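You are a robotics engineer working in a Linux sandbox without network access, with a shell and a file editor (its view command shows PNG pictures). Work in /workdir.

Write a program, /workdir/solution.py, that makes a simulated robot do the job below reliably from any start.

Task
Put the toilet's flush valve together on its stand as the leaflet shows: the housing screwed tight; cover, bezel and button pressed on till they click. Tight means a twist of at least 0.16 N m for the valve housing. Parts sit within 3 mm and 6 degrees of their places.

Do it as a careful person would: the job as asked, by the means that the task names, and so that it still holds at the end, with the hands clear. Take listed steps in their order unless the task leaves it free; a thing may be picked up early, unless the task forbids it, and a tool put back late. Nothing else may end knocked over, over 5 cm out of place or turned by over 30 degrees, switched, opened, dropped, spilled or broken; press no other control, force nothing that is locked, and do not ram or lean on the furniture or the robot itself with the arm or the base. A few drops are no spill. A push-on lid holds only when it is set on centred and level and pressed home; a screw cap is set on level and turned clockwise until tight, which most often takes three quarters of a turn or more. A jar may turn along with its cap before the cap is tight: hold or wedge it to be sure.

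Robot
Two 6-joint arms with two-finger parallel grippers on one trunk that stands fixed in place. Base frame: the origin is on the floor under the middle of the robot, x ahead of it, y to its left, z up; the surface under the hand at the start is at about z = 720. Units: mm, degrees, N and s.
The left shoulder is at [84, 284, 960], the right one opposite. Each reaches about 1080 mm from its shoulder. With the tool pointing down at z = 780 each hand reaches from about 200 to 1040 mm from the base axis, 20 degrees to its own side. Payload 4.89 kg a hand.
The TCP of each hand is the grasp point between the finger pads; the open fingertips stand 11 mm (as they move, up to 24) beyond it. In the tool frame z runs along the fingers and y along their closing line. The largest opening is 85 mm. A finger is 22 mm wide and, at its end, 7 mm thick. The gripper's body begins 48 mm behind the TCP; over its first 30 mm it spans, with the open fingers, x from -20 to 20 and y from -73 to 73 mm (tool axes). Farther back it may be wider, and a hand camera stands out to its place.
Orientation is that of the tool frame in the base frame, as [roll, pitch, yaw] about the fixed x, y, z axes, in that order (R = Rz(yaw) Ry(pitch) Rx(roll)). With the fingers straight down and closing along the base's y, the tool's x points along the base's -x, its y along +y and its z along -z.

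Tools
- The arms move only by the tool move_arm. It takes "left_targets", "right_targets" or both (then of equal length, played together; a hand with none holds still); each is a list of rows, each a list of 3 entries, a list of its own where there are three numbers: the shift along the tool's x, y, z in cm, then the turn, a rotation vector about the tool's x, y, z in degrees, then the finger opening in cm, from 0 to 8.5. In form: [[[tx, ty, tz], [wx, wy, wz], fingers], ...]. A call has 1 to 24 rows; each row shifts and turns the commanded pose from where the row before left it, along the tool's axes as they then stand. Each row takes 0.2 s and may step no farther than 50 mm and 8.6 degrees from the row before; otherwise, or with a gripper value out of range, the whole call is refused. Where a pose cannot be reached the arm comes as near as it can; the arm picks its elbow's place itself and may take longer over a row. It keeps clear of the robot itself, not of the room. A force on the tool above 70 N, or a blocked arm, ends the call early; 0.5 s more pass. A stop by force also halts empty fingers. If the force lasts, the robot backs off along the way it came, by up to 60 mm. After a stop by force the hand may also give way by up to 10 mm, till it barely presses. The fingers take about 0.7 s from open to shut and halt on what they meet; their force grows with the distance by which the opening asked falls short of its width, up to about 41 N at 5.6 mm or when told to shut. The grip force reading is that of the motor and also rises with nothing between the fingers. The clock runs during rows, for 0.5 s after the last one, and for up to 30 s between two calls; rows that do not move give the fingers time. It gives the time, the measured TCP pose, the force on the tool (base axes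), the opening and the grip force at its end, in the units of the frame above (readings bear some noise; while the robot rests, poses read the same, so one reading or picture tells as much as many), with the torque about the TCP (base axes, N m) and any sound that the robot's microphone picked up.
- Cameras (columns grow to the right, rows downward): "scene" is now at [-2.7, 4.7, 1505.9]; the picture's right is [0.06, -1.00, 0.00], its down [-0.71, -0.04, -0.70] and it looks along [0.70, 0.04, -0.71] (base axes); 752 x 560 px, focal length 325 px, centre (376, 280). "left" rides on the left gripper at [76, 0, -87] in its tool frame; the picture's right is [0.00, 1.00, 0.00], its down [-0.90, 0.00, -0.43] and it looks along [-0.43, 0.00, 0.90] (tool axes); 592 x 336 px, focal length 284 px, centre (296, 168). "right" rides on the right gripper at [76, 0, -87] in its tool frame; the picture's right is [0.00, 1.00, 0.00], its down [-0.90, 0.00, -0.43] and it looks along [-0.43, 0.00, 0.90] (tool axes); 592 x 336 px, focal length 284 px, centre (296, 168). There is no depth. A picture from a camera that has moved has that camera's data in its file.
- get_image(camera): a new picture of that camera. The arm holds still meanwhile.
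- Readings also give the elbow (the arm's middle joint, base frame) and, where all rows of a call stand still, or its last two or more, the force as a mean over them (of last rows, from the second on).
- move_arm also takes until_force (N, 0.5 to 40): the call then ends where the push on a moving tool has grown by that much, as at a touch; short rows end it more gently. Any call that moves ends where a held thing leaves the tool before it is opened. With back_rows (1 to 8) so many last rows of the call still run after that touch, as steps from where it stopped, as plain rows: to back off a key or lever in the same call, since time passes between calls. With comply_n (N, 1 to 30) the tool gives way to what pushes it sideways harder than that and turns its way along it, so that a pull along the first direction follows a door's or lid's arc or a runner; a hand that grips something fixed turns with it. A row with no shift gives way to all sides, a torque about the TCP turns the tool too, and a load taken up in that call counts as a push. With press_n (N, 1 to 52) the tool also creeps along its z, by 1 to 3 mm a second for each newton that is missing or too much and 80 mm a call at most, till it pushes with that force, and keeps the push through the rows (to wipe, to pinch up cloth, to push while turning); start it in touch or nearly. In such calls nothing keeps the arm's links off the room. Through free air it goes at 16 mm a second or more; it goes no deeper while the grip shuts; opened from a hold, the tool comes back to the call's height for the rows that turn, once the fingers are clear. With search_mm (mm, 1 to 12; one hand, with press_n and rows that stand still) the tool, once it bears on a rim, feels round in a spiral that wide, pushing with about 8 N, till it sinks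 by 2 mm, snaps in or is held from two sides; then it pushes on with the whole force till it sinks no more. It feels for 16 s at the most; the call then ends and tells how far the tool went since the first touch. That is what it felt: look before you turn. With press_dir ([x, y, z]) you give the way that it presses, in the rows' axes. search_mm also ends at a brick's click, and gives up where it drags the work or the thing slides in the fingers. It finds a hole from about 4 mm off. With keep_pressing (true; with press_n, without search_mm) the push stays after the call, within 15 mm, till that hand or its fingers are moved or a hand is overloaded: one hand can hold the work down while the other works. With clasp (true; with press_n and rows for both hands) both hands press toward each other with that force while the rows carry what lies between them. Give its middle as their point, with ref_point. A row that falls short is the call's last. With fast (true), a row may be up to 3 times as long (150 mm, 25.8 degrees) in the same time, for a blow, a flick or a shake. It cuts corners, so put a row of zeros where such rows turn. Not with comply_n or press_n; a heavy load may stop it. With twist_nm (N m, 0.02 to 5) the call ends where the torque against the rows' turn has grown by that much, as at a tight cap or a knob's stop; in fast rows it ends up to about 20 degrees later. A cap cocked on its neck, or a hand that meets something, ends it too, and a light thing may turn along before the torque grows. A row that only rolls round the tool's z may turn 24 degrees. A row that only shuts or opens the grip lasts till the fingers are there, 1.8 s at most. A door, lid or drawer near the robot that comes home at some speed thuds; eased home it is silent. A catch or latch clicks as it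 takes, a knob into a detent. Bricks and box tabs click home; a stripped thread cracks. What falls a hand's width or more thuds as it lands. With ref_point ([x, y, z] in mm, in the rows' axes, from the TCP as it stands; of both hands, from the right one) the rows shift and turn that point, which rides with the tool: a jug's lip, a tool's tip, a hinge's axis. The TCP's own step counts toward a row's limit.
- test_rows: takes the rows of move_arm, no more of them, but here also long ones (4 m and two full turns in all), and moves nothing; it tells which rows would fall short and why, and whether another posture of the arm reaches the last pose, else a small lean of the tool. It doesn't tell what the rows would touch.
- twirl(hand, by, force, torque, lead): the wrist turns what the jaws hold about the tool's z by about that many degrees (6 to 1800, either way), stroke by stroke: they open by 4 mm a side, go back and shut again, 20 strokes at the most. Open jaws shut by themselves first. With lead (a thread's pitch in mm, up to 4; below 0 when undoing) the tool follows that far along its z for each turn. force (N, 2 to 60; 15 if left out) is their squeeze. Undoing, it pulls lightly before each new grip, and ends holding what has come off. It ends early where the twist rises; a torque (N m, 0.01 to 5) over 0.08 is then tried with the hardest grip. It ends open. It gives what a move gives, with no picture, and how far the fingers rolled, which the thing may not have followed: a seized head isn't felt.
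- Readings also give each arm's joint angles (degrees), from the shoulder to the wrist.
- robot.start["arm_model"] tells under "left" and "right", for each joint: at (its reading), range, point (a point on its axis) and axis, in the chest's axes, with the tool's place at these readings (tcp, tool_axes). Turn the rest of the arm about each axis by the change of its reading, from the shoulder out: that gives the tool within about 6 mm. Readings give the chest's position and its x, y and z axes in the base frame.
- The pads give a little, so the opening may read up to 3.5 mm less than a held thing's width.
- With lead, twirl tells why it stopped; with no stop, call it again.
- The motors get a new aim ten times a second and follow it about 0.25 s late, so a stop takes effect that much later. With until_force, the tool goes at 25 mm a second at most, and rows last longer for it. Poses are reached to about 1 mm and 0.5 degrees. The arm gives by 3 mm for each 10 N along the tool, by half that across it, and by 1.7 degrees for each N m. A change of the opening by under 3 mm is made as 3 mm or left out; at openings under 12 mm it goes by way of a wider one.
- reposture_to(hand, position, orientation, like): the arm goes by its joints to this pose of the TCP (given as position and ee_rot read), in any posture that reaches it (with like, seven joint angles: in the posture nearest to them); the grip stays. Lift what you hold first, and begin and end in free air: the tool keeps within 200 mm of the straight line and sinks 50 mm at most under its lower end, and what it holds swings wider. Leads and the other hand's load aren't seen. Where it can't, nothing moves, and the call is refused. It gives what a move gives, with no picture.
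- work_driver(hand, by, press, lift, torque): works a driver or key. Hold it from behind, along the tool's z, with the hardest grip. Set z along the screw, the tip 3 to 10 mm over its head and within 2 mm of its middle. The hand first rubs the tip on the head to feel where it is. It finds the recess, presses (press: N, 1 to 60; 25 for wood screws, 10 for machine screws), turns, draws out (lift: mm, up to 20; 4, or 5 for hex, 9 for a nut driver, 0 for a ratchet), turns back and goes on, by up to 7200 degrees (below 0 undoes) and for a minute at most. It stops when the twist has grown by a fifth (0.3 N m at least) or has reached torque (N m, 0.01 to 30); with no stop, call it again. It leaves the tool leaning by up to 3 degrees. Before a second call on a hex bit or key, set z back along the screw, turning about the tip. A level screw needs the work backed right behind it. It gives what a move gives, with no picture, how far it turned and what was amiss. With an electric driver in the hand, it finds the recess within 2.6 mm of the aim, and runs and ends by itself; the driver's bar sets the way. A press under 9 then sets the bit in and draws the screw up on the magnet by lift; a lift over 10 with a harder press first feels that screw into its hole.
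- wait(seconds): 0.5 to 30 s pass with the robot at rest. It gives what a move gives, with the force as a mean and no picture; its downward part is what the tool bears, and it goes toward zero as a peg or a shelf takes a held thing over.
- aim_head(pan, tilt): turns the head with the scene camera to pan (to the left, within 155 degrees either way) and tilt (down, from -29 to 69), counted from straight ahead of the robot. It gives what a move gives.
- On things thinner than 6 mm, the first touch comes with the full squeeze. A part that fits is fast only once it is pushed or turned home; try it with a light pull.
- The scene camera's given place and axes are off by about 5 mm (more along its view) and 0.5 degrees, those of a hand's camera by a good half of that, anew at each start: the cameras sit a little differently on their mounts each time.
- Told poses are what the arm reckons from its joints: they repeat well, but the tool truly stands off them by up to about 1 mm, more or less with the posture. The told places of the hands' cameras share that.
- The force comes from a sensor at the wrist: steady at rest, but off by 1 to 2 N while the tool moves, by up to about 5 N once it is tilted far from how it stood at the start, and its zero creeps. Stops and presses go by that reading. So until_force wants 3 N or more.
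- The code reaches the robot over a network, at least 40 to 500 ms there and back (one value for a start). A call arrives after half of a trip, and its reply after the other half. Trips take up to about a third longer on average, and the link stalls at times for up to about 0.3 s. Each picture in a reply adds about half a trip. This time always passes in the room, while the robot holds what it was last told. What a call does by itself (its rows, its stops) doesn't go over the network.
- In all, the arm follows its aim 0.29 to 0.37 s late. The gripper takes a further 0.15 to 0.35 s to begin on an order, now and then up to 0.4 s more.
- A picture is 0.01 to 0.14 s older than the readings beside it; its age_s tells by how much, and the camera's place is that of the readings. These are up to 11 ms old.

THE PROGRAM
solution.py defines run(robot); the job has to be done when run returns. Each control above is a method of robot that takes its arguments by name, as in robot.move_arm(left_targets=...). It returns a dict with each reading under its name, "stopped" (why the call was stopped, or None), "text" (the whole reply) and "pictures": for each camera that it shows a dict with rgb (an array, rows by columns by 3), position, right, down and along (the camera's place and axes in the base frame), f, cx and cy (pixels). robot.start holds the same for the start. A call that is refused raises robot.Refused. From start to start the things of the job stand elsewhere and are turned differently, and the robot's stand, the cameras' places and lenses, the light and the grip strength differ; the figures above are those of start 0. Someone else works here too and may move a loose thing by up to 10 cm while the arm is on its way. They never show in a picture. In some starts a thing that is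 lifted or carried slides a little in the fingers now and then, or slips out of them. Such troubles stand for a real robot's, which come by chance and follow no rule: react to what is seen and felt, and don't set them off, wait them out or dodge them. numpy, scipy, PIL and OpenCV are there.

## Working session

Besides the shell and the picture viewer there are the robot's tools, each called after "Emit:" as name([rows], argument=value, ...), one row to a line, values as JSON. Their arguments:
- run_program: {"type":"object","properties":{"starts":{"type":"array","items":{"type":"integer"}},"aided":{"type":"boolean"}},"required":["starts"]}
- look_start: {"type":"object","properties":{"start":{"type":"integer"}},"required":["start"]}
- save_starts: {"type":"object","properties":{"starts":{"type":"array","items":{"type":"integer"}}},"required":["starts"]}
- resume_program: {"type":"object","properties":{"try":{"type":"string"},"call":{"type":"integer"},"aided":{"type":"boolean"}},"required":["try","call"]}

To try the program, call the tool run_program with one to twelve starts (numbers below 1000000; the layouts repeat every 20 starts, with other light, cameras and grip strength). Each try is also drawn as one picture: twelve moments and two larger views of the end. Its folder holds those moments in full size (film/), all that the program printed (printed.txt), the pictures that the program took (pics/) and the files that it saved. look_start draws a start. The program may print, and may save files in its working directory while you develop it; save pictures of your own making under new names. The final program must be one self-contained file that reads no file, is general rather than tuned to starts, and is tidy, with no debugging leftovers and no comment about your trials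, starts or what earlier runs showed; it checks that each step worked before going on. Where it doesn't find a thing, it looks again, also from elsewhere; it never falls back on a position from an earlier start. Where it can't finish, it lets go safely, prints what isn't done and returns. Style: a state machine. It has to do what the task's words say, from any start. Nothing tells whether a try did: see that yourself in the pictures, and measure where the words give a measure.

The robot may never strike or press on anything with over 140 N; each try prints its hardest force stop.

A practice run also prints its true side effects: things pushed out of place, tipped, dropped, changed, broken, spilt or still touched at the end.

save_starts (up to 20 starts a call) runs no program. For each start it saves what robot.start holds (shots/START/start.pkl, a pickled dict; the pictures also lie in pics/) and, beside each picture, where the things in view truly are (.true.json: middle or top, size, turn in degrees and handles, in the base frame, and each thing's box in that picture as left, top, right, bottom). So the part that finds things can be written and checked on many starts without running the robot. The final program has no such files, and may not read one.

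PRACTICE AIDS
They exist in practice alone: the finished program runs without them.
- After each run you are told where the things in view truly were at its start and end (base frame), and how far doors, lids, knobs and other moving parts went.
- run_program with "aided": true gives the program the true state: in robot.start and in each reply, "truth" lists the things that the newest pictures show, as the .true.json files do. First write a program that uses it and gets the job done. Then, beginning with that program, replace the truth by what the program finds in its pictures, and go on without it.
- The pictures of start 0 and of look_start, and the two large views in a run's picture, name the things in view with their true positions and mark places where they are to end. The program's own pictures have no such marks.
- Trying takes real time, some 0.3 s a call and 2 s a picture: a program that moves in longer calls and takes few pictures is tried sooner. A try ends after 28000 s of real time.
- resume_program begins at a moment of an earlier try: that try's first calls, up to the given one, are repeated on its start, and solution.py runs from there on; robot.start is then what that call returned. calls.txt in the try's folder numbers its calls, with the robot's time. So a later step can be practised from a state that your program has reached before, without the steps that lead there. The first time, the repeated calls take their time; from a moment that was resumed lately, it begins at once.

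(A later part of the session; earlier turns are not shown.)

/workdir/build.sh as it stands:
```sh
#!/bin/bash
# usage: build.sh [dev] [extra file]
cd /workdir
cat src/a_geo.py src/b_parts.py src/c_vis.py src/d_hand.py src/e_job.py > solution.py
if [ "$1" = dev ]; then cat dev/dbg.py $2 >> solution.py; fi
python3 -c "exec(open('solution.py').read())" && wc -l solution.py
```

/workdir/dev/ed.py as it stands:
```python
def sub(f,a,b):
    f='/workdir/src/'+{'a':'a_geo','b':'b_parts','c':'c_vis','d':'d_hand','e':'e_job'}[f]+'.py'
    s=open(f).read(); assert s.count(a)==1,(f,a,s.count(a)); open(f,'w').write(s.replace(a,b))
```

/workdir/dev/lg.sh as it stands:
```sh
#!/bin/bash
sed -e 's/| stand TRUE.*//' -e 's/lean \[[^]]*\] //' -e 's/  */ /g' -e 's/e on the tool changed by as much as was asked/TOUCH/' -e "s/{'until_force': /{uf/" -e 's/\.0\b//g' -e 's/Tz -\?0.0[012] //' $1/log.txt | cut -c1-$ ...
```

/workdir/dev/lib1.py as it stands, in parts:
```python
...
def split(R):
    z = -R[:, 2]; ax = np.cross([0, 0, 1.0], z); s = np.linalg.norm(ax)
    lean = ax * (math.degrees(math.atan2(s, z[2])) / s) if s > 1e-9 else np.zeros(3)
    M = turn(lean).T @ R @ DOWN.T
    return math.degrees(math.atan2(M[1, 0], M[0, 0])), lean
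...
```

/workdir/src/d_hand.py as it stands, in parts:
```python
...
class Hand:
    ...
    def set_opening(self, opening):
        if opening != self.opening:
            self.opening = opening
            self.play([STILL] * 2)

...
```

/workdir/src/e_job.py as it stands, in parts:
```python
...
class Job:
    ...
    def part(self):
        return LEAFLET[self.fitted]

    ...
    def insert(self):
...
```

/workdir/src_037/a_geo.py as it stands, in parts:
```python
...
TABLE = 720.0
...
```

```bash
cd /workdir; dev/lg.sh runs/047_start65 170 | head -90
```

```text
RECOVER rubber seal
 113.5 l n2 w5 -> [840. 15. 935.] yaw 80 F [ 0.3 -0.1 -0.1] w 5.3 TRUE [928, -4, 722] yaw -20 tilt 0 z [720, 725]
 115 l n2 w19 -> [840. 15. 935.] yaw 80 F [ 0.3 -0.1 0.1] w 19.1 TRUE [928, -4, 722] yaw -20 tilt 0 z [720, 725]
 116.1 l n2 w19 -> [840. 14.9 934.9] yaw 80 F [0.5 0.1 0.1] w 19.1 TRUE [928, -4, 722] yaw -20 tilt 0 z [720, 725]
SEEK rubber seal
 119.3 l n13 w19 -> [824.6 15.4 935.2] yaw -0.2 F [ 0.2 -0.1 0.2] w 19.1 TRUE [928, -4, 722] yaw -20 tilt 0 z [720, 725]
 PIC v000_seek_seal TRUE [928, -4, 722] yaw -20 tilt 0 z [720, 725] 
 stand True [734.05 20.18 720. ] tilt 0 yaw 0 0.86
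 stock piston [ 837. -139. 732.] 0.91; float [825. 293. 729.] 0.83; seal [920. -4. 736.] 0.82; button [ 774. -194. 730.] 0.80; housing [ 839. -263. 729.] 0.69
 tumbled 1 [918. 1. 732.] [923.9 -3.4 729.9] t177 0.84 | [924.4 -3.3 729. ] t3 0.81 | [911. 15.4 730.1] t56 0.36
 strays [array([924., -3., 732.])]
EXAMINE rubber seal
 124.3 l n5 w85 -> [880.2 -2.8 824.8] yaw 0.1 F [-0.9 -0.5 -0.4] Tz 0.05 w 84.7 TRUE [928, -4, 722] yaw -20 tilt 0 z [720, 725]
 PIC v001_examine_seal TRUE [928, -4, 722] yaw -20 tilt 0 z [720, 725] 
 127.4 l n11 w85 -> [881.1 -4.3 825.3] yaw 65 F [-0.5 -0.7 -0.4] Tz 0.05 w 84.7 TRUE [928, -4, 722] yaw -20 tilt 0 z [720, 725]
 PIC v002_examine_seal TRUE [928, -4, 722] yaw -20 tilt 0 z [720, 725] 
 132.3 l n20 w85 -> [879.9 -3.2 824.6] yaw -65.1 F [-0.6 -1. -0.1] Tz 0.06 w 84.7 TRUE [928, -4, 722] yaw -20 tilt 0 z [720, 725]
 PIC v003_examine_seal TRUE [928, -4, 722] yaw -20 tilt 0 z [720, 725] 
 tumbled 3 [924. -3. 732.] [928.2 -3.6 722.5] t180 0.95 | [928.3 -3.6 722.6] t0 0.95 | [922.3 -3.7 727.6] t88 0.39
GRIP rubber seal
 147 l n34 w19 -> [907.8 3. 783.9] yaw 110.1 F [ 0.5 -0.7 0.4] w 19.6 TRUE [928, -4, 722] yaw -20 tilt 0 z [720, 725]
 150.3 l n13 w19 {uf6} -> [912. -10. 747.8] yaw 110.2 F [ 1. -0.2 0.7] Tz -0.04 w 19.6 TRUE [928, -4, 722] yaw -20 tilt 0 z [720, 725]
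 151.8 l n2 w5 -> [912.1 -9.9 747.8] yaw 110.1 F [ 0.9 -0.4 1.1] w 6.8 TRUE [930, -4, 723] yaw -20 tilt 0 z [720, 725]
 153.3 l n2 w19 -> [912.1 -10. 747.8] yaw 110.2 F [ 1. -0.3 0.6] Tz -0.03 w 19.1 TRUE [930, -4, 722] yaw -20 tilt 0 z [720, 725]
 154.6 l n3 w19 -> [908.2 3. 784. ] yaw 110.1 F [ 0.6 -0.7 -0.1] w 19.1 TRUE [930, -4, 722] yaw -20 tilt 0 z [720, 725]
RECOVER rubber seal
 155.7 l n2 w19 -> [908.1 2.9 783.7] yaw 110.1 F [ 0.7 -0.6 -0.2] w 19.1 TRUE [930, -4, 722] yaw -20 tilt 0 z [720, 725]
 157.9 l n8 w19 -> [848.3 31.7 936.5] yaw 110.3 F [ 0.2 -0.1 -0.3] w 19.1 TRUE [930, -4, 722] yaw -20 tilt 0 z [720, 725]
SEEK rubber seal
 162 l n17 w19 -> [847.2 29.4 933.9] yaw -0.1 F [-0.1 0.1 -0.1] w 19.1 TRUE [930, -4, 722] yaw -20 tilt 0 z [720, 725]
 PIC v004_seek_seal TRUE [930, -4, 722] yaw -20 tilt 0 z [720, 725] 
 stand True [733.88 20.22 720. ] tilt 0 yaw 0 0.96
 stock seal [923. -1. 736.] 0.86; float [825. 293. 728.] 0.85; piston [ 836. -139. 733.] 0.83; button [ 774. -194. 730.] 0.80
 tumbled 1 [922. -2. 732.] [926.6 -2.1 728.9] t3 0.91 | [927.1 -2.2 728. ] t177 0.93
 strays [array([927., -2., 732.])]
EXAMINE rubber seal
 166.8 l n5 w85 -> [882. -2.4 825.6] yaw 0.1 F [-0.8 -0.5 -0.5] Tz 0.04 w 85.1 TRUE [930, -4, 722] yaw -20 tilt 0 z [720, 725]
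 PIC v005_examine_seal TRUE [930, -4, 722] yaw -20 tilt 0 z [720, 725] 
 169.9 l n11 w85 -> [883.5 -2.2 824.9] yaw 65.1 F [-0.8 -0.5 -0.2] Tz 0.04 w 85.1 TRUE [930, -4, 722] yaw -20 tilt 0 z [720, 725]
 PIC v006_examine_seal TRUE [930, -4, 722] yaw -20 tilt 0 z [720, 725] 
 174.8 l n20 w85 -> [883.5 -2. 824.7] yaw -65.1 F [-1. -0.6 -0.8] Tz 0.06 w 85.1 TRUE [930, -4, 722] yaw -20 tilt 0 z [720, 725]
 PIC v007_examine_seal TRUE [930, -4, 722] yaw -20 tilt 0 z [720, 725] 
 tumbled 3 [927. -2. 732.] [930.3 -3. 722.4] t179 0.90 | [930.2 -3. 722.6] t0 0.89 | [924. -2.6 728.1] t93 0.39
GRIP rubber seal
 185.1 l n18 w19 -> [917.5 13.7 784.2] yaw -0.1 F [-0.3 -0.3 -0.1] w 18.7 TRUE [930, -4, 722] yaw -20 tilt 0 z [720, 725]
 188.4 l n13 w19 {uf6} -> [930.8 14.1 747.8] yaw -0.1 F [-0.6 -0.7 0.1] Tz 0.04 w 18.7 TRUE [930, -4, 722] yaw -20 tilt 0 z [720, 725]
 190.1 l n2 w5 -> [930.8 14.1 747.8] yaw -0.1 F [-0.7 -0.7 0.2] Tz 0.04 w 6.8 TRUE [930, -5, 723] yaw -21 tilt 0 z [720, 725]
 191.6 l n2 w19 -> [930.8 14.1 747.8] yaw -0.1 F [-0.5 -0.5 -0.2] Tz 0.03 w 18.7 TRUE [930, -5, 722] yaw -20 tilt 0 z [720, 725]
 192.9 l n3 w19 -> [916.9 13.3 784.1] yaw -0.1 F [-0.7 -0.3 -0.1] w 18.7 TRUE [930, -5, 722] yaw -20 tilt 0 z [720, 725]
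RECOVER rubber seal
 193.9 l n2 w19 -> [916.9 13.3 784. ] yaw -0.1 F [-0.6 -0.3 -0.2] w 18.7 TRUE [930, -5, 722] yaw -20 tilt 0 z [720, 725]
 196.2 l n8 w19 -> [853.5 43.8 936.1] yaw 0 F [ 0.1 -0.1 0.3] w 18.7 TRUE [930, -5, 722] yaw -20 tilt 0 z [720, 725]
SEEK rubber seal
 197.3 l n2 w19 -> [847.5 30.3 933.8] yaw 0 F [0.4 0.3 0.1] w 18.7 TRUE [930, -5, 722] yaw -20 tilt 0 z [720, 725]
 PIC v008_seek_seal TRUE [930, -5, 722] yaw -20 tilt 0 z [720, 725] 
 stand True [734.02 20. 720. ] tilt 0 yaw 0 0.98
 stock button [ 774. -195. 730.] 0.85; float [825. 292. 729.] 0.85; piston [ 837. -140. 732.] 0.85; seal [923. -3. 736.] 0.83
 tumbled 1 [923. -4. 732.] [927.5 -3.9 727.4] t3 0.95 | [927.9 -4. 726.6] t178 0.96 | [928.3 -4.2 726.3] t130 0.88
 strays [array([928., -4., 732.])]
EXAMINE rubber seal
 202.1 l n5 w85 -> [883.7 -3.4 825. ] yaw 0 F [-0.1 -0.5 0. ] Tz 0.05 w 85.1 TRUE [930, -5, 722] yaw -20 tilt 0 z [720, 725]
 PIC v009_examine_seal TRUE [930, -5, 722] yaw -20 tilt 0 z [720, 725] 
 205.2 l n11 w85 -> [884.3 -4.7 825.7] yaw 65.1 F [-0.3 -0.4 -0.8] Tz 0.04 w 85.1 TRUE [930, -5, 722] yaw -20 tilt 0 z [720, 725]
 PIC v010_examine_seal TRUE [930, -5, 722] yaw -20 tilt 0 z [720, 725] 
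 210.1 l n20 w85 -> [883.8 -3.6 825.4] yaw -65.5 F [-0.6 -0.8 -0.3] Tz 0.06 w 85.1 TRUE [930, -5, 722] yaw -20 tilt 0 z [720, 725]
 PIC v011_examine_seal TRUE [930, -5, 722] yaw -20 tilt 0 z [720, 725] 
 tumbled 3 [928. -4. 732.] [930.4 -4.2 722.3] t0 0.90 | [930.3 -4.2 722.3] t180 0.90 | [931.9 -4.2 722.2] t89 0.39
GRIP rubber seal
 220.9 l n18 w19 -> [917.5 -20.9 783.8] yaw 0.2 F [-0.4 -0.9 -0.1] Tz 0.05 w 19.6 TRUE [930, -5, 722] yaw -20 tilt 0 z [720, 725]
 224.2 l n13 w19 {uf6} -> [930.6 -21.2 746.9] yaw 0.2 F [-0.7 -1. -0.2] Tz 0.05 w 19.6 TRUE [930, -5, 722] yaw -20 tilt 0 z [720, 725]
 225.7 l n2 w5 -> [930.6 -21.3 747.1] yaw 0.2 F [-0.6 -0.7 0.4] w 7.3 TRUE [931, -2, 722] yaw -22 tilt 0 z [720, 725]
 227.2 l n2 w19 -> [930.6 -21.3 747.1] yaw 0.2 F [-0.5 -0.7 -0.3] Tz 0.03 w 18.7 TRUE [931, -2, 722] yaw -22 tilt 0 z [720, 725]
 228.5 l n3 w19 -> [917.4 -20.8 783.8] yaw 0.1 F [-0.3 -0.5 -0.5] Tz 0.03 w 18.7 TRUE [931, -2, 722] yaw -22 tilt 0 z [720, 725]
RECOVER rubber seal
 229.6 l n2 w19 -> [917.4 -20.9 783.6] yaw 0.1 F [-0.2 -0.4 -0.3] w 18.7 TRUE [931, -2, 722] yaw -22 tilt 0 z [720, 725]
 231.8 l n8 w19 -> [841.4 18.1 935.9] yaw -0 F [ 0.3 -0.3 0. ] w 18.7 TRUE [931, -2, 722] yaw -22 tilt 0 z [720, 725]
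SEEK rubber seal
 232.9 l n2 w19 -> [847.4 30.2 934.7] yaw -0 F [-0.1 -0.7 0. ] w 18.7 TRUE [931, -2, 722] yaw -22 tilt 0 z [720, 725]
 PIC v012_seek_seal TRUE [931, -2, 722] yaw -22 tilt 0 z [720, 725] 
 stand True [734.19 20.1 720. ] tilt 0 yaw 0 0.98
 stock float [826. 293. 728.] 0.86; piston [ 837. -139. 732.] 0.86; seal [924. -1. 736.] 0.85; button [ 774. -194. 730.] 0.80
 tumbled 1 [922. -1. 732.] [928.9 -1.7 726.6] t1 0.95 | [928.9 -1.6 726.5] t178 0.98
 strays [array([929., -2., 732.])]
EXAMINE rubber seal
 237.8 l n5 w85 -> [885.2 -2.4 825. ] yaw 0 F [-0.7 0. -0.2] w 84.7 TRUE [931, -2, 722] yaw -22 tilt 0 z [720, 725]
 PIC v013_examine_seal TRUE [931, -2, 722] yaw -22 tilt 0 z [720, 725] 
 240.9 l n11 w85 -> [885.4 -1.5 825.4] yaw 65.1 F [-0.3 -0.7 -0.3] Tz 0.06 w 84.7 TRUE [931, -2, 722] yaw -22 tilt 0 z [720, 725]
 PIC v014_examine_seal TRUE [931, -2, 722] yaw -22 tilt 0 z [720, 725] 
 245.8 l n20 w85 -> [885.1 -1.6 825.1] yaw -65.1 F [-0.6 -0.6 -0.3] Tz 0.03 w 84.7 TRUE [931, -2, 722] yaw -22 tilt 0 z [720, 725]
 PIC v015_examine_seal TRUE [931, -2, 722] yaw -22 tilt 0 z [720, 725] 
```

```bash
cd /workdir; export OMP_NUM_THREADS=1 OPENBLAS_NUM_THREADS=1; cp -r src src_047; python3 - <<'E'
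import sys; sys.path.insert(0,'dev')
from ed import sub
sub('e', "        hand.set_opening(self.width - 7)\n", "        hand.set_opening(self.width - 7 if self.width > 12 else 0.0)\n")
E
grep -n "set_opening" src/e_job.py; ./build.sh dev dev/x_resume.py
```

```text
371:        hand.set_opening(WIDE)
420:        hand.set_opening(self.width - 7 if self.width > 12 else 0.0)
432:        self.hand.set_opening(clear_of(self.width))
502:            hand.set_opening(clear_of(self.width))
505:            hand.set_opening(0.0)
1452 solution.py
```

Emit:
resume_program(try="037_start65", call=54, aided=true)

```text
start 65: the program ran to its end; ended at 317 s after 91 calls; force stops 0; side effects: none; picture: runs/048_start65/film.png
truly, at the start (base frame, mm): valve stand middle [735.0, 20.0, 732.0], turned -90.0 degrees; valve seat middle [825.0, 190.0, 752.0], turned -90.0 degrees; rubber seal middle [720.0, 190.0, 739.0], turned -90.0 degrees; valve piston middle [837.0, -140.0, 787.0], turned -90.0 degrees; valve float middle [825.0, 290.0, 744.0], turned -90.0 degrees; spacer ring middle [720.0, 290.0, 735.0], turned -90.0 degrees; valve housing middle [839.0, -264.0, 758.0], turned -90.0 degrees; valve cover middle [711.0, -264.0, 744.0], turned -90.0 degrees; button bezel middle [711.0, -136.0, 742.0], turned -90.0 degrees; flush button middle [775.0, -196.0, 738.0], turned -90.0 degrees; housing board middle [775.0, -200.0, 734.0], turned -90.0 degrees; seal board middle [775.0, 240.0, 728.0], turned -90.0 degrees
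truly, at the end (base frame, mm): valve stand middle [735.0, 20.0, 732.0], turned -90.0 degrees; valve seat middle [736.0, 20.0, 757.0], turned -90.0 degrees; rubber seal middle [735.0, 21.0, 780.0], turned -29.0 degrees; valve piston middle [837.0, -140.0, 787.0], turned -90.0 degrees; valve float middle [825.0, 290.0, 744.0], turned -90.0 degrees; spacer ring middle [720.0, 290.0, 735.0], turned -90.0 degrees; valve housing middle [839.0, -264.0, 758.0], turned -90.0 degrees; valve cover middle [711.0, -264.0, 744.0], turned -90.0 degrees; button bezel middle [711.0, -136.0, 742.0], turned -90.0 degrees; flush button middle [775.0, -196.0, 738.0], turned -90.0 degrees; seal board middle [775.0, 240.0, 728.0], turned -90.0 degrees; housing board middle [775.0, -200.0, 734.0], turned -90.0 degrees
truly, parts that move: alarm test button slides from 0 (shut) to 2 (open) mm: -0 at the start, -0 to -0 on the way, -0 at the end; alarm battery cover turns from 0 (shut) to 105 (open) degrees: -0 at the start, -0 to -0 on the way, -0 at the end
carry: stopped in row 4 (left hand): the held thing left the tool; the commanded pose is now the measured one
rubber seal: slipped out of the fingers
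rubber seal: fitted
Not done: valve piston, valve housing, valve float, valve cover, spacer ring, button bezel, flush button
```

```bash
cd /workdir; dev/lg.sh runs/048_start65 170 | grep -v "PIC\|stock\|stand True" | cut -c1-175
```

```text
RECOVER rubber seal
 113.5 l n2 w5 -> [840. 15. 935.] yaw 80 F [ 0.4 -0.1 0. ] w 5.3 TRUE [928, -4, 722] yaw -20 tilt 0 z [720, 725]
 115.2 l n2 w19 -> [840. 15. 935.] yaw 80 F [ 0.3 0.1 -0.1] w 19.1 TRUE [928, -4, 722] yaw -20 tilt 0 z [720, 725]
 116.2 l n2 w19 -> [840. 14.9 934.9] yaw 80 F [ 0.5 -0.2 0.2] w 19.1 TRUE [928, -4, 722] yaw -20 tilt 0 z [720, 725]
SEEK rubber seal
 119.5 l n13 w19 -> [824.7 15.3 935.3] yaw -0 F [0.1 0. 0.4] w 19.1 TRUE [928, -4, 722] yaw -20 tilt 0 z [720, 725]
 tumbled 1 [918. 1. 732.] [923.9 -3.3 729.6] t177 0.89 | [924.1 -3.2 729.5] t3 0.86 | [922.8 -3.7 732. ] t123 0.79
 strays [array([924., -3., 732.])]
EXAMINE rubber seal
 124.3 l n5 w85 -> [879.8 -3.6 824.7] yaw -0 F [-0.5 -0.3 -0.4] w 85.1 TRUE [928, -4, 722] yaw -20 tilt 0 z [720, 725]
 127.4 l n11 w85 -> [881. -3. 825.] yaw 64.8 F [-0.7 -0.6 -0.4] Tz 0.04 w 85.1 TRUE [928, -4, 722] yaw -20 tilt 0 z [720, 725]
 132.3 l n20 w85 -> [881.1 -2.8 825. ] yaw -64.8 F [-0.6 -0.8 -0.4] Tz 0.06 w 85.1 TRUE [928, -4, 722] yaw -20 tilt 0 z [720, 725]
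 tumbled 3 [924. -3. 732.] [928.4 -3.6 722.3] t0 0.96 | [928.4 -3.6 722.3] t180 0.95 | [922.7 -3.5 727.8] t87 0.40
GRIP rubber seal
 147.1 l n34 w19 -> [907.1 2.6 783.9] yaw 110.1 F [ 0.3 -0.8 0.8] w 18.7 TRUE [928, -4, 722] yaw -20 tilt 0 z [720, 725]
 148.1 l n2 w19 -> [908.7 2.5 783.9] yaw 110.1 F [ 0. -0.5 0.4] w 18.7 TRUE [928, -4, 722] yaw -20 tilt 0 z [720, 725]
 151.4 l n13 w19 {uf6} -> [912.7 -9.9 747. ] yaw 110.1 F [ 0.3 -0.8 0.6] w 18.7 TRUE [928, -4, 722] yaw -20 tilt 0 z [720, 725]
 152.9 l n2 w0 -> [912.6 -9.9 747.3] yaw 110.1 F [ 0.7 -0.6 1. ] Tz -0.03 w 6.8 TRUE [931, -4, 723] yaw -22 tilt 0 z [720, 725]
 hold True [ -7.88 -18.09 22.47] axis [ 0.47 -0. -0.88] 0.74 world [929.78 -3.87 723.58] tilt 8.1 yaw 59.8
SET_DOWN rubber seal
 156.8 l n15 w0 -> [542.6 144.7 784.6] yaw 89.8 F [ 1.4 -0.4 0.8] Tz -0.09 w 6.8 TRUE [562, 140, 760] yaw -43 tilt 8 z [753, 767]
 160.3 l n16 w0 {uf4} -> [542.8 144.5 749.6] yaw 89.8 F [ 1.3 -0.9 0.5] Tz -0.08 w 6.8 TOUCH TRUE [562, 140, 725] yaw -43 tilt 7 z [719, 732]
 161.8 l n2 w19 -> [542.7 144.5 749.6] yaw 89.8 F [ 1.3 -0.7 0.7] Tz -0.08 w 18.7 TRUE [562, 140, 722] yaw -44 tilt 0 z [720, 725]
 163.5 l n5 w19 -> [543.1 177.2 812.1] yaw 89.8 F [ 0.6 -1. 0.4] Tz -0.04 w 18.7 TRUE [562, 140, 722] yaw -44 tilt 0 z [720, 725]
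 165.8 l n8 w19 -> [542.7 178. 935.2] yaw 90 F [ 0.4 -0.4 -0.3] w 18.7 TRUE [562, 140, 722] yaw -44 tilt 0 z [720, 725]
EXAMINE rubber seal
 169.3 l n14 w85 -> [560.1 140.6 795.2] yaw 0 F [-0.3 0.1 0.2] w 85.1 TRUE [562, 140, 722] yaw -44 tilt 0 z [720, 725]
 172.3 l n11 w85 -> [561.2 140.6 796.3] yaw 65.1 F [ 0.2 -0.1 0. ] w 85.1 TRUE [562, 140, 722] yaw -44 tilt 0 z [720, 725]
 177.2 l n20 w85 -> [561.2 140.6 796.4] yaw -65.3 F [ 0. 0.1 -0.2] w 85.1 TRUE [562, 140, 722] yaw -44 tilt 0 z [720, 725]
 tumbled 3 [561. 141. 729.] [561.9 140.9 722.7] t1 0.95 | [561.9 140.9 722.7] t179 0.96 | [561.6 140.2 723. ] t41 0.46
GRIP rubber seal
 186.3 l n19 w19 -> [560.6 158.2 785.7] yaw 0 F [-0.1 0.1 0.2] w 19.6 TRUE [562, 140, 722] yaw -44 tilt 0 z [720, 725]
 189.8 l n14 w19 {uf6} -> [561.4 156.7 746.7] yaw 0 F [ 0.1 -0.2 0.4] w 19.6 TRUE [562, 140, 722] yaw -44 tilt 0 z [720, 725]
 191.4 l n2 w0 -> [560.9 156.6 748.8] yaw 0 F [0.3 0. 1. ] w 0 w 2 (left hand): the held thing left the tool TRUE [561, 140, 722] yaw -45 tilt 0 z [720, 725]
 192.9 l n2 w19 -> [560.9 156.6 748.8] yaw 0 F [ 0.3 -0.3 -0.4] w 18.7 TRUE [562, 139, 722] yaw -45 tilt 0 z [720, 725]
 194.2 l n3 w19 -> [559.9 157.6 786. ] yaw 0 F [ 0. 0. -0.5] w 18.7 TRUE [562, 139, 722] yaw -45 tilt 0 z [720, 725]
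RECOVER rubber seal
 195.3 l n2 w19 -> [559.9 157.6 785.9] yaw 0 F [ 0. 0.2 -0.7] w 18.7 TRUE [562, 139, 722] yaw -45 tilt 0 z [720, 725]
 197.2 l n6 w19 -> [561.1 157.6 935.2] yaw 0 F [ 0.5 -0.2 -0.3] w 18.7 TRUE [562, 139, 722] yaw -45 tilt 0 z [720, 725]
SEEK rubber seal
 198.2 l n2 w19 -> [546.4 141.1 935.1] yaw 0 F [ 0.3 -0.1 -0.5] w 18.7 TRUE [562, 139, 722] yaw -45 tilt 0 z [720, 725]
 tumbled 1 [558. 140. 732.] [561.9 139.6 722.5] t30 1.00 | [561.9 139.7 722.2] t152 1.00 | [560.6 139.8 725.9] t1 0.95
 strays [array([562., 140., 732.])]
EXAMINE rubber seal
 202.9 l n5 w85 -> [561.9 139.7 799.6] yaw -0 F [ 0.2 -0.2 0.1] w 84.7 TRUE [562, 139, 722] yaw -45 tilt 0 z [720, 725]
 206 l n11 w85 -> [562.1 139.7 799.5] yaw 65.2 F [ 0.3 -0.6 -0.4] w 85.1 TRUE [562, 139, 722] yaw -45 tilt 0 z [720, 725]
 210.9 l n20 w85 -> [562.3 139.5 799.3] yaw -65.2 F [ 0.5 -0.4 -0.3] w 85.1 TRUE [562, 139, 722] yaw -45 tilt 0 z [720, 725]
 tumbled 3 [562. 140. 732.] [561.8 139.8 722.5] t1 0.92 | [561.8 139.8 722.5] t179 0.92 | [561.4 139.1 722.9] t40 0.46
GRIP rubber seal
 222.1 l n19 w19 -> [560.2 122. 785.6] yaw 0.2 F [ 0.2 -0.1 0.4] w 19.1 TRUE [562, 139, 722] yaw -45 tilt 0 z [720, 725]
 225.6 l n14 w19 {uf6} -> [560.9 123.1 746.6] yaw 0.2 F [ 0. -0.2 -0.2] w 19.1 TRUE [562, 139, 722] yaw -45 tilt 0 z [720, 725]
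 227.1 l n2 w0 -> [560.6 122.6 748.9] yaw 0.2 F [-1.1 -0.9 5.4] w 0 TRUE [561, 139, 722] yaw -42 tilt 0 z [720, 725]
 229.2 l n2 w19 -> [560.5 122.6 748.9] yaw 0.2 F [ 0.5 -0.4 0. ] w 18.7 TRUE [561, 140, 722] yaw -42 tilt 0 z [720, 725]
 230.4 l n3 w19 -> [561.2 122.4 783. ] yaw -0.3 F [ 0.5 -0.1 -0.2] w 18.7 TRUE [561, 140, 722] yaw -42 tilt 0 z [720, 725]
RECOVER rubber seal
 231.5 l n2 w19 -> [561.1 122.4 782.9] yaw -0.3 F [ 0.6 -0.3 -0.1] w 18.7 TRUE [561, 140, 722] yaw -42 tilt 0 z [720, 725]
 233.4 l n6 w19 -> [561. 122.2 935.4] yaw -0.3 F [ 0.6 -0.1 -0.1] w 18.7 TRUE [561, 140, 722] yaw -42 tilt 0 z [720, 725]
SEEK rubber seal
 234.5 l n2 w19 -> [546.9 140. 935.1] yaw 0.2 F [ 0.6 -0.9 -0.1] w 18.7 TRUE [561, 140, 722] yaw -42 tilt 0 z [720, 725]
 stand False [734.99 20.57 720. ] tilt 0 yaw 0 0.35
 tumbled 1 [557. 142. 732.] [560.9 141.1 722.1] t29 1.00 | [559.9 141.2 724.4] t1 0.97 | [561.1 141.2 721.7] t153 1.00
 strays [array([561., 141., 732.])]
EXAMINE rubber seal
 239 l n5 w85 -> [560.4 140.7 799.2] yaw 0.2 F [ 0.4 -0.1 0.2] w 84.7 TRUE [561, 140, 722] yaw -42 tilt 0 z [720, 725]
 242.1 l n11 w85 -> [561.5 141.9 798.8] yaw 64.8 F [ 0. -0.1 0. ] w 84.7 TRUE [561, 140, 722] yaw -42 tilt 0 z [720, 725]
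 247 l n20 w85 -> [560.7 141.3 799. ] yaw -64.9 F [ 0.3 -0.1 0.1] w 84.7 TRUE [561, 140, 722] yaw -42 tilt 0 z [720, 725]
 tumbled 3 [561. 141. 732.] [561. 140.7 722.4] t1 0.94 | [561. 140.8 722.4] t179 0.95 | [561.1 140.7 721.5] t146 0.51
GRIP rubber seal
 258.8 l n24 w19 -> [548.3 153.5 785.5] yaw 39.7 F [ 0.1 -0.2 0.5] w 18.7 TRUE [561, 140, 722] yaw -42 tilt 0 z [720, 725]
 259.9 l n2 w19 -> [549.7 153.7 786.5] yaw 40.2 F [-0.1 -0.1 0.4] w 18.7 TRUE [561, 140, 722] yaw -42 tilt 0 z [720, 725]
 261 l n2 w19 -> [548. 153.7 786.4] yaw 40.2 F [0.6 0.2 0.3] w 18.7 TRUE [561, 140, 722] yaw -42 tilt 0 z [720, 725]
 264.5 l n14 w19 {uf6} -> [548.5 153.3 745.8] yaw 40.2 F [ 0.2 -0.1 0.3] w 18.7 TRUE [561, 140, 722] yaw -42 tilt 0 z [720, 725]
 266.1 l n2 w0 -> [548.5 153.3 746. ] yaw 40.2 F [ 0.2 -0.2 0.4] w 10.8 TRUE [560, 140, 723] yaw -42 tilt 0 z [720, 725]
 hold True [ -0.51 -16.9 25.5 ] axis [ 0.02 -0.01 -1. ] 0.86 world [560.47 140.53 720.9 ] tilt 2.2 yaw -120.1
CARRY rubber seal
 267.7 l n10 w0 -> [565.7 143.4 844.6] yaw 36.5 F [-0.3 0.3 -0.1] w 0 w 4 (left hand): the held thing left the tool TRUE [560, 139, 722] yaw -31 tilt 0 z [720, 725]
RECOVER rubber seal
 268.8 l n2 w0 -> [565.6 143.5 844.5] yaw 36.5 F [0.4 0.3 0. ] w 0 TRUE [560, 139, 722] yaw -31 tilt 0 z [720, 725]
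 270.5 l n2 w19 -> [565.6 143.5 844.5] yaw 36.5 F [0.3 0.4 0.2] w 18.7 TRUE [560, 139, 722] yaw -31 tilt 0 z [720, 725]
 272.2 l n5 w19 -> [565.8 143.1 935.4] yaw 36.5 F [-0.1 0.1 -0.6] w 18.7 TRUE [560, 139, 722] yaw -31 tilt 0 z [720, 725]
SEEK rubber seal
 274.3 l n7 w19 -> [550.7 143.8 934.7] yaw 0.1 F [0.6 0. 0.1] w 18.7 TRUE [560, 139, 722] yaw -31 tilt 0 z [720, 725]
 stand False [734.99 20.57 720. ] tilt 0 yaw 0 0.37
 tumbled 1 [557. 140. 732.] [560.1 140. 723.1] t3 1.00 | [560.4 140. 722.7] t178 1.00 | [560.7 139.9 721.6] t155 1.00
 strays [array([560., 140., 732.])]
EXAMINE rubber seal
 279.1 l n5 w85 -> [560.1 139.8 800. ] yaw 0.2 F [ 0.3 -0.2 0.6] w 84.7 TRUE [560, 139, 722] yaw -31 tilt 0 z [720, 725]
 282.1 l n11 w85 -> [560. 140. 798.] yaw 64.9 F [ 0.4 -0.1 0.6] w 84.7 TRUE [560, 139, 722] yaw -31 tilt 0 z [720, 725]
 287 l n20 w85 -> [560. 139.8 800.6] yaw -65 F [ 0.2 0.1 -0.1] w 84.7 TRUE [560, 139, 722] yaw -31 tilt 0 z [720, 725]
 tumbled 3 [560. 140. 732.] [560.4 139.8 722.2] t1 0.92 | [560.3 139.8 722.3] t179 0.93 | [560.6 139.8 721.4] t147 0.50
GRIP rubber seal
 297.7 l n18 w19 -> [559. 156.8 785.2] yaw -0.2 F [-0.1 -0.1 0.4] w 19.6 TRUE [560, 139, 722] yaw -31 tilt 0 z [720, 725]
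 301.2 l n14 w19 {uf6} -> [560. 156.4 745.6] yaw -0.2 F [0.2 0.2 0.2] w 19.6 TRUE [560, 139, 722] yaw -31 tilt 0 z [720, 725]
 302.7 l n2 w0 -> [560.1 156.4 745.7] yaw -0.2 F [0.3 0.1 0.2] w 11.2 TRUE [561, 139, 723] yaw -30 tilt 0 z [720, 725]
 hold True [ 0.56 -16.37 24.45] axis [-0.01 0. -1. ] 0.98 world [560.04 139.99 721.27] tilt 0.6 yaw 179.8
CARRY rubber seal
 305.4 l n9 w0 -> [735.4 37.1 845.2] yaw -0.2 F [ 0. -0.1 0.4] w 11.2 TRUE [736, 20, 822] yaw -30 tilt 0 z [819, 825]
 hold True [ -0.06 -16.65 24.21] axis [-0.01 0. -1. ] 0.88 world [735.79 20.54 820.93] tilt 0.5 yaw 179.8
 306.8 l n2 w0 -> [734.8 37.6 809.2] yaw 0.3 F [-0.2 0.2 0.3] w 11.2 TRUE [735, 20, 786] yaw -29 tilt 1 z [783, 789]
INSERT rubber seal
 308.4 l n5 w0 {uf6} -> [735.1 37.7 804. ] yaw 0.3 F [ 0.6 -0.2 1.2] w 11.2 TOUCH TRUE [735, 20, 781] yaw -29 tilt 1 z [778, 784]
RELEASE rubber seal
 309.9 l n2 w19 -> [735.1 37.7 804. ] yaw 0.3 F [ 0.4 -0.4 0.3] w 19.1 TRUE [735, 21, 780] yaw -29 tilt 2 z [776, 784]
 311.2 l n3 w19 -> [735.2 37.6 823.8] yaw 0.3 F [ 0.3 -0.1 0. ] w 19.1 TRUE [735, 21, 780] yaw -29 tilt 2 z [776, 784]
CHECK rubber seal
 312.9 l n2 w85 -> [755.6 20.3 827.2] yaw -0.2 F [0.3 0. 0.1] w 85.1 TRUE [735, 21, 780] yaw -29 tilt 2 z [776, 784]
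 check [735.68 21.55 778.48] tilt 1.3 yaw -0 0.94
ADVANCE rubber seal
CLEAR valve piston
 317.1 l n16 w85 -> [519.4 459.6 962.7] yaw 0.3 F [ 0.7 -0.3 -0.1] w 85.1 TRUE [837, -140, 787] yaw -90 tilt 0 z [732, 843]
```

```bash
cd /workdir; for d in runs/0[2-4]*_start*; do [ -f $d/log.txt ] && dev/lg.sh $d 200 2>/dev/null | awk -v d=$(basename $d) '/^[A-Z_]+ [a-z]/{st=$1; part=$2" "$3} st=="GRIP" && part=="rubber seal" && /\{uf6\}/{a=$0; getline; print d, a; print "        ", $0}' ; done | sed 's/  */ /g' | cut -c1-150 | python3 -c "
import sys,re
L=sys.stdin.read().splitlines()
for a,b in zip(L[::2],L[1::2]):
    m=re.search(r'-> \[ *([-\d.]+) +([-\d.]+) +([-\d.]+) *\] yaw ([-\d.]+)',a)
    t=re.search(r'tilt (\d+) z \[(\d+)',a)
    w=re.search(r'\] (?:Tz \S+ )?w ([\d.]+)',b)
    m2=re.search(r'-> \[ *([-\d.]+) +([-\d.]+) +([-\d.]+) *\] yaw ([-\d.]+)',b)
    if m and t and w and not a.startswith('047'): print(a.split()[0], m.group(1), 'dz', round(float(m.group(3))-int(t.group(2)),1), 'foot', t.group(2), 'tilt', t.group(1), 'yaw', m.group(4), 'w', w.group(1), 'rise', round(float(m2.group(3))-float(m.group(3)),1), 'TOUCH' in a)
" | sort -k4 -n | awk '{print}' | column -t | head -150
```

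```text
bash: column: command not found
```

```bash
cd /workdir; grep -n -A8 "def tip_reach\|def finger_boxes" src/*.py
```

```text
src/c_vis.py:12:def tip_reach(opening):
src/c_vis.py-13-    """How far the fingertips stand beyond the TCP at an opening."""
src/c_vis.py-14-    return math.sqrt(57.15 ** 2 - (opening / 2 - 5.5) ** 2) - 32.55
src/c_vis.py-15-
src/c_vis.py-16-
src/c_vis.py:17:def finger_boxes(opening):
src/c_vis.py-18-    """Opposite corners, in the tool's frame, of boxes round the fingers and their links."""
src/c_vis.py-19-    half, tip = opening / 2, tip_reach(opening)
src/c_vis.py-20-    boxes = np.array([[(-12.5, half - 1, tip - 39), (12.5, half + 14, tip + 1.5)],
src/c_vis.py-21-                      [(-19, half + 1, -75), (19, half + 36, tip - 36)]])
src/c_vis.py-22-    return np.concatenate([boxes, boxes * [1, -1, 1]])
src/c_vis.py-23-
src/c_vis.py-24-
src/c_vis.py-25-def shades(rgb):
```

```bash
cd /workdir; for d in runs/0[2-4]*_start*; do [ -f $d/log.txt ] && dev/lg.sh $d 200 2>/dev/null | awk -v d=$(basename $d) '/^[A-Z_]+ [a-z]/{st=$1; part=$2" "$3} st=="GRIP" && part=="rubber seal" && /\{uf6\}/{a=$0; getline; print d, a; print "        ", $0}' ; done | sed 's/  */ /g' | cut -c1-190 | python3 -c "
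import sys,re
L=sys.stdin.read().splitlines()
for a,b in zip(L[::2],L[1::2]):
    m=re.search(r'-> \[ *([-\d.]+) +([-\d.]+) +([-\d.]+) *\] yaw ([-\d.]+)',a)
    t=re.search(r'tilt (\d+) z \[(\d+)',a)
    w=re.search(r'\] (?:Tz \S+ )?w ([\d.]+)',b)
    m2=re.search(r'-> \[ *([-\d.]+) +([-\d.]+) +([-\d.]+) *\] yaw ([-\d.]+)',b)
    if m and t and w and not a.startswith('047'): print(a.split()[0], m.group(1), 'dz', round(float(m.group(3))-int(t.group(2)),1), 'foot', t.group(2), 'tilt', t.group(1), 'yaw', m.group(4), 'w', w.group(1), 'rise', round(float(m2.group(3))-float(m.group(3)),1), 'TOUCH' in a)
" | sort -k6,6n -k4,4n | head -150
```

```text
028_start26 629. dz 50.5 foot 715 tilt 144 yaw -63.2 w 4 rise 0.1 False
028_start26 655.2 dz 51.0 foot 715 tilt 144 yaw -107.1 w 4.3 rise 0.2 False
028_start26 624.5 dz 39.9 foot 716 tilt 147 yaw 62.7 w 6.3 rise -0.7 False
028_start26 653.4 dz 41.9 foot 716 tilt 144 yaw -65.1 w 6.3 rise 0.1 False
028_start26 659.3 dz 43.2 foot 716 tilt 146 yaw 105.8 w 6.9 rise 0.0 False
028_start26 623.5 dz 48.0 foot 716 tilt 144 yaw -86.5 w 6.9 rise 0.0 False
033_start46 627.1 dz 36.7 foot 717 tilt 23 yaw 0.1 w 18.9 rise 80.4 True
033_start46 658.3 dz 39.2 foot 717 tilt 22 yaw -63.3 w 5.8 rise 0.1 False
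033_start46 624.1 dz 41.3 foot 717 tilt 24 yaw -40 w 10.9 rise 0.3 False
033_start46 641.1 dz 41.3 foot 717 tilt 23 yaw 16.3 w 7 rise 0.3 False
033_start46 655.8 dz 41.5 foot 717 tilt 23 yaw 107.4 w 5.1 rise 0.0 False
033_start46 647.4 dz 45.6 foot 717 tilt 23 yaw -107.7 w 3.8 rise 1.4 False
028_start26 623.7 dz 45.3 foot 718 tilt 145 yaw 84.9 w 2 rise 0.3 False
033_start46 611.1 dz 30.0 foot 719 tilt 22 yaw 40.1 w 1.9 rise 1.0 False
033_start46 609.7 dz 32.0 foot 719 tilt 24 yaw 26.9 w 5.8 rise 0.0 False
033_start46 623.8 dz 35.1 foot 719 tilt 24 yaw -16.3 w 19.5 rise 75.6 True
033_start46 620.1 dz 37.0 foot 719 tilt 21 yaw -109.3 w 6.1 rise 0.0 False
033_start46 614.3 dz 40.8 foot 719 tilt 24 yaw -16 w 6.4 rise 0.1 False
028_start26 652.1 dz 46.1 foot 719 tilt 151 yaw 63.5 w 6.3 rise 0.1 False
028_start30 659.9 dz 24.9 foot 720 tilt 0 yaw 85 w 11.2 rise 0.0 False
037_start79 881.5 dz 24.9 foot 720 tilt 0 yaw -0.1 w 11 rise 0.0 False
037_start65 881.1 dz 25.5 foot 720 tilt 0 yaw 19.6 w 10.3 rise 0.1 False
048_start65 560. dz 25.6 foot 720 tilt 0 yaw -0.2 w 11.2 rise 0.1 False
048_start65 548.5 dz 25.8 foot 720 tilt 0 yaw 40.2 w 10.8 rise 0.2 False
037_start79 881.8 dz 26.1 foot 720 tilt 0 yaw -0.1 w 10.6 rise 0.3 False
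037_start65 909.9 dz 26.4 foot 720 tilt 0 yaw 110.2 w 6.8 rise 0.5 False
048_start65 560.9 dz 26.6 foot 720 tilt 0 yaw 0.2 w 0 rise 2.3 False
037_start65 884.9 dz 26.7 foot 720 tilt 0 yaw 40.2 w 6.4 rise 0.8 False
048_start65 561.4 dz 26.7 foot 720 tilt 0 yaw 0 w 0 rise 2.1 False
037_start65 870.6 dz 26.9 foot 720 tilt 0 yaw 109.5 w 7.3 rise 1.0 False
037_start65 919.6 dz 26.9 foot 720 tilt 0 yaw -0.3 w 6.4 rise 0.9 False
037_start65 889. dz 27.0 foot 720 tilt 0 yaw 0 w 6.8 rise 0.5 False
048_start65 912.7 dz 27.0 foot 720 tilt 0 yaw 110.1 w 6.8 rise 0.3 False
037_start65 890.9 dz 27.1 foot 720 tilt 0 yaw 109.7 w 6.4 rise 1.0 False
037_start65 900.7 dz 27.3 foot 720 tilt 0 yaw 0.1 w 6.8 rise 0.9 False
037_start65 871.2 dz 27.5 foot 720 tilt 0 yaw -40.1 w 6.8 rise 0.5 False
037_start65 911.2 dz 27.8 foot 720 tilt 0 yaw -0 w 6.4 rise 0.4 False
033_start46 655.1 dz 30.0 foot 720 tilt 21 yaw 110.2 w 5.8 rise 1.2 False
028_start30 686. dz 32.2 foot 720 tilt 0 yaw -40.1 w 18.8 rise 33.9 True
028_start30 675.9 dz 32.5 foot 720 tilt 0 yaw -0.1 w 18.8 rise 33.4 True
033_start46 641.5 dz 32.6 foot 720 tilt 21 yaw -40.3 w 19.5 rise 74.3 True
028_start30 664.8 dz 32.7 foot 720 tilt 0 yaw 40.1 w 18.8 rise 33.0 True
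033_start46 646.7 dz 34.4 foot 720 tilt 21 yaw -23.1 w 19.5 rise 75.2 True
025_start17 669.5 dz 36.8 foot 720 tilt 21 yaw -0.3 w 19.6 rise 75.2 True
025_start17 680.5 dz 37.8 foot 720 tilt 21 yaw -40.3 w 19.6 rise 71.3 True
025_start17 668.2 dz 38.9 foot 720 tilt 21 yaw 0.3 w 11.2 rise 0.0 False
033_start46 638.9 dz 42.2 foot 720 tilt 21 yaw -26 w 6.4 rise 0.5 False
028_start29 667.6 dz 39.9 foot 726 tilt 17 yaw -0.3 w 10.8 rise 0.2 False
025_start18 708.2 dz 36.2 foot 728 tilt 15 yaw -0 w 10.5 rise 0.0 False
028_start28 611. dz 25.3 foot 729 tilt 0 yaw 0.1 w 11.1 rise 0.1 False
028_start27 730.1 dz 25.9 foot 729 tilt 180 yaw 0.1 w 10.3 rise 0.0 False
033_start43 676.7 dz 26.1 foot 729 tilt 0 yaw -0 w 11.2 rise 0.0 False
033_start43 676.8 dz 32.2 foot 729 tilt 0 yaw 0.1 w 19.6 rise 24.5 True
028_start27 730.1 dz 32.4 foot 729 tilt 180 yaw 0.2 w 18.8 rise 23.9 True
025_start19 671.5 dz 33.1 foot 729 tilt 12 yaw -0.1 w 11.6 rise 0.0 False
028_start26 633.9 dz 25.8 foot 734 tilt 180 yaw -0.2 w 10.6 rise 0.1 False
028_start26 626.6 dz 26.8 foot 734 tilt 180 yaw -110.6 w 6.3 rise 0.1 False
028_start26 638.5 dz 27.0 foot 734 tilt 180 yaw -20.2 w 2.6 rise 0.2 False
028_start26 647.4 dz 27.2 foot 734 tilt 180 yaw -60.3 w 6.9 rise 0.1 False
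028_start26 657.8 dz 27.4 foot 734 tilt 180 yaw 109.9 w 6.9 rise 0.1 False
028_start26 652.8 dz 27.6 foot 734 tilt 180 yaw 85.1 w 7.6 rise 0.7 False
028_start26 658. dz 27.8 foot 734 tilt 180 yaw -84.9 w 8.2 rise 0.4 False
028_start26 656.2 dz 28.0 foot 734 tilt 180 yaw -109.9 w 6.3 rise 0.6 False
028_start26 652.1 dz 28.1 foot 734 tilt 180 yaw -19.9 w 5.9 rise -1.2 False
028_start26 641.9 dz 28.4 foot 734 tilt 180 yaw -40.1 w 5.6 rise 0.0 False
028_start26 648.6 dz 28.7 foot 734 tilt 180 yaw 0.3 w 4 rise -0.1 False
028_start26 621.2 dz 28.9 foot 734 tilt 180 yaw 0.2 w 4 rise -0.1 False
028_start26 624.2 dz 28.9 foot 734 tilt 180 yaw 84.9 w 5.3 rise 0.0 False
026_start23 670.7 dz 23.6 foot 737 tilt 0 yaw -60.1 w 38.9 rise 0.1 False
026_start23 670. dz 23.8 foot 737 tilt 0 yaw 29.9 w 38.9 rise 0.3 False
026_start35 622. dz 23.8 foot 737 tilt 0 yaw -29.9 w 38.9 rise 0.4 False
026_start35 621.7 dz 23.9 foot 737 tilt 0 yaw -0.4 w 38.4 rise 0.2 False
026_start23 669.5 dz 24.1 foot 737 tilt 0 yaw 0.1 w 38.4 rise 0.2 False
026_start23 669.6 dz 24.1 foot 737 tilt 0 yaw -89.7 w 38.9 rise 0.3 False
026_start35 620.2 dz 24.1 foot 737 tilt 0 yaw -60.1 w 38.9 rise 0.3 False
026_start23 670.1 dz 24.5 foot 737 tilt 0 yaw -29.9 w 38.9 rise 0.5 False
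026_start35 619.2 dz 24.5 foot 737 tilt 0 yaw -89.9 w 38.4 rise 0.3 False
026_start23 670.4 dz 24.6 foot 737 tilt 0 yaw 59.9 w 39.2 rise 0.0 False
026_start23 670.8 dz 24.6 foot 737 tilt 0 yaw 90.4 w 38.9 rise 0.4 False
026_start23 676.7 dz 24.6 foot 737 tilt 0 yaw 120 w 38.9 rise 0.1 False
026_start35 622.4 dz 24.6 foot 737 tilt 0 yaw -120.2 w 38.9 rise 0.3 False
026_start35 621.2 dz 24.7 foot 737 tilt 0 yaw 90.2 w 38.9 rise 0.3 False
026_start35 620.1 dz 24.8 foot 737 tilt 0 yaw 60.2 w 38.4 rise 0.2 False
026_start35 621.9 dz 24.8 foot 737 tilt 0 yaw 29.9 w 39.1 rise 2.2 False
030_start24 670.6 dz 25.0 foot 737 tilt 0 yaw -0.2 w 11.2 rise 0.0 False
033_start43 668.9 dz 25.0 foot 737 tilt 0 yaw -0.1 w 11.2 rise -0.1 False
033_start47 721.1 dz 25.0 foot 737 tilt 0 yaw 0 w 11.7 rise -0.1 False
026_start23 672.9 dz 25.1 foot 737 tilt 0 yaw -119.7 w 39.2 rise 2.1 False
028_start25 719.5 dz 25.1 foot 737 tilt 0 yaw 0.2 w 11.2 rise 0.0 False
022_start5 719.7 dz 25.2 foot 737 tilt 0 yaw 0.4 w 11.5 rise 0.1 False
028_start28 622.9 dz 25.2 foot 737 tilt 0 yaw -0.2 w 11.1 rise 0.0 False
033_start50 669. dz 25.2 foot 737 tilt 0 yaw -0.3 w 11.2 rise 0.0 False
046_start265 719.6 dz 25.2 foot 737 tilt 0 yaw 0.1 w 11.5 rise 0.1 False
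020_start13 669.5 dz 25.3 foot 737 tilt 0 yaw 0.1 w 11.5 rise -0.1 False
025_start21 619.9 dz 25.3 foot 737 tilt 0 yaw 0.1 w 11 rise 0.1 False
026_start35 624.6 dz 25.3 foot 737 tilt 0 yaw 120.1 w 38.4 rise 2.1 False
028_start30 670.3 dz 25.3 foot 737 tilt 0 yaw -0.1 w 11.6 rise -0.1 False
046_start207 719.3 dz 25.3 foot 737 tilt 0 yaw 0.1 w 11.3 rise 0.1 False
020_start7 719.2 dz 25.4 foot 737 tilt 0 yaw 0.1 w 11.5 rise 0.0 False
025_start16 620.3 dz 25.4 foot 737 tilt 0 yaw 0.1 w 11.5 rise -0.1 False
027_start22 719.3 dz 25.4 foot 737 tilt 0 yaw -0.1 w 11.6 rise 0.0 False
033_start48 623.4 dz 25.4 foot 737 tilt 0 yaw 0 w 11.2 rise 0.0 False
025_start18 710.9 dz 25.5 foot 737 tilt 0 yaw -0.2 w 11.3 rise 0.0 False
046_start297 670.5 dz 25.5 foot 737 tilt 0 yaw -0 w 11.6 rise -0.1 False
046_start62 719.5 dz 25.5 foot 737 tilt 0 yaw -0.2 w 11.5 rise 0.1 False
026_start41 619.4 dz 25.6 foot 737 tilt 0 yaw 0 w 11.5 rise -0.1 False
027_start23 671. dz 25.6 foot 737 tilt 0 yaw -0.1 w 11.2 rise 0.0 False
028_start25 719.5 dz 25.6 foot 737 tilt 0 yaw -0.3 w 11.2 rise 0.3 False
020_start12 644.7 dz 25.7 foot 737 tilt 0 yaw -0.3 w 11.1 rise 0.3 False
025_start17 668.8 dz 25.7 foot 737 tilt 0 yaw -0.5 w 11.2 rise 0.0 False
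028_start16 620.7 dz 25.7 foot 737 tilt 0 yaw -0.1 w 11.2 rise 0.0 False
028_start29 668.3 dz 25.7 foot 737 tilt 0 yaw 0 w 11.2 rise 0.1 False
037_start68 621.4 dz 25.7 foot 737 tilt 0 yaw 0.3 w 11.2 rise 0.1 False
020_start9 670.8 dz 25.8 foot 737 tilt 0 yaw -0 w 11.6 rise 0.0 False
033_start53 670.1 dz 25.8 foot 737 tilt 0 yaw -0 w 11.2 rise 0.0 False
037_start65 719.6 dz 25.8 foot 737 tilt 0 yaw -0 w 11.7 rise 0.1 False
020_start5 721. dz 25.9 foot 737 tilt 0 yaw 0.1 w 11.5 rise 0.1 False
022_start10 670.6 dz 25.9 foot 737 tilt 0 yaw -0.1 w 11.1 rise -0.1 False
024_start1 620. dz 25.9 foot 737 tilt 0 yaw -0 w 11.5 rise 0.0 False
037_start79 669.5 dz 25.9 foot 737 tilt 0 yaw 0.4 w 11 rise 0.1 False
046_start201 620.2 dz 25.9 foot 737 tilt 0 yaw -0 w 11.7 rise 0.0 False
020_start6 620.8 dz 26.0 foot 737 tilt 0 yaw 0.1 w 11.5 rise 0.1 False
024_start15 619.9 dz 26.0 foot 737 tilt 0 yaw 0.1 w 11.2 rise 0.2 False
025_start19 670.4 dz 26.0 foot 737 tilt 0 yaw 0.3 w 11.6 rise 0.0 False
026_start22 718.6 dz 26.0 foot 737 tilt 0 yaw 0 w 11.2 rise 0.4 False
026_start35 621.7 dz 26.0 foot 737 tilt 0 yaw -89.9 w 38.9 rise 1.0 False
027_start35 620.4 dz 26.0 foot 737 tilt 0 yaw -0.2 w 11.2 rise 0.3 False
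027_start41 619.9 dz 26.0 foot 737 tilt 0 yaw -0 w 11.5 rise 0.0 False
033_start46 619.8 dz 26.0 foot 737 tilt 0 yaw -0.1 w 11.2 rise 0.3 False
020_start3 669.4 dz 26.1 foot 737 tilt 0 yaw 0 w 11.5 rise 0.0 False
026_start35 611.4 dz 26.1 foot 737 tilt 0 yaw -0.2 w 38.9 rise 0.1 False
033_start42 720.1 dz 26.1 foot 737 tilt 0 yaw -0.1 w 11.5 rise 0.0 False
020_start12 644.4 dz 26.2 foot 737 tilt 0 yaw 0.1 w 10.7 rise 0.3 False
020_start4 669.8 dz 26.2 foot 737 tilt 0 yaw 0 w 11.2 rise -0.1 False
025_start20 670.4 dz 26.2 foot 737 tilt 0 yaw -0.2 w 11.2 rise 0.3 False
028_start26 619.2 dz 26.2 foot 737 tilt 0 yaw -0 w 11.2 rise 0.0 False
033_start53 671.3 dz 26.2 foot 737 tilt 0 yaw 0.1 w 11.2 rise 0.0 False
046_start237 670. dz 26.2 foot 737 tilt 0 yaw 0 w 11.7 rise -1.1 False
020_start10 670.4 dz 26.3 foot 737 tilt 0 yaw -0.5 w 11.1 rise -0.1 False
028_start27 718.9 dz 26.3 foot 737 tilt 0 yaw 0.1 w 11.2 rise 0.1 False
026_start23 669.6 dz 26.4 foot 737 tilt 0 yaw -90.1 w 38.4 rise 0.3 False
026_start23 671.5 dz 26.5 foot 737 tilt 0 yaw 0 w 38.9 rise 0.2 False
026_start35 619.4 dz 26.5 foot 737 tilt 0 yaw -119.9 w 38.4 rise 0.3 False
033_start44 669.9 dz 26.5 foot 737 tilt 0 yaw 0.1 w 11.1 rise 0.2 False
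046_start207 719.8 dz 26.5 foot 737 tilt 0 yaw -0 w 5.5 rise 0.0 False
022_start14 709.4 dz 26.6 foot 737 tilt 0 yaw -0.1 w 11.6 rise -0.9 False
026_start23 666.8 dz 26.6 foot 737 tilt 0 yaw -60 w 38.9 rise 0.4 False
026_start23 667.9 dz 26.6 foot 737 tilt 0 yaw 60.2 w 38.9 rise 0.3 False
026_start23 675.5 dz 26.6 foot 737 tilt 0 yaw -30 w 38.9 rise 0.2 False
026_start35 613.6 dz 26.6 foot 737 tilt 0 yaw 30 w 38.9 rise 0.4 False
```

```bash
cd /workdir; export OMP_NUM_THREADS=1 OPENBLAS_NUM_THREADS=1; python3 - <<'E'
import sys; sys.path.insert(0,'dev')
from ed import sub
sub('b', "touch=TABLE + 58.8, width=12, tip=1.2,", "touch=TABLE + 59.5, width=12, tip=0.4,")
sub('e', "max(part.tip, 0.22 * abs(lean))", "max(part.tip, 0.2 * abs(lean))")
E
./build.sh dev dev/x_resume.py
```

```text
1452 solution.py
```

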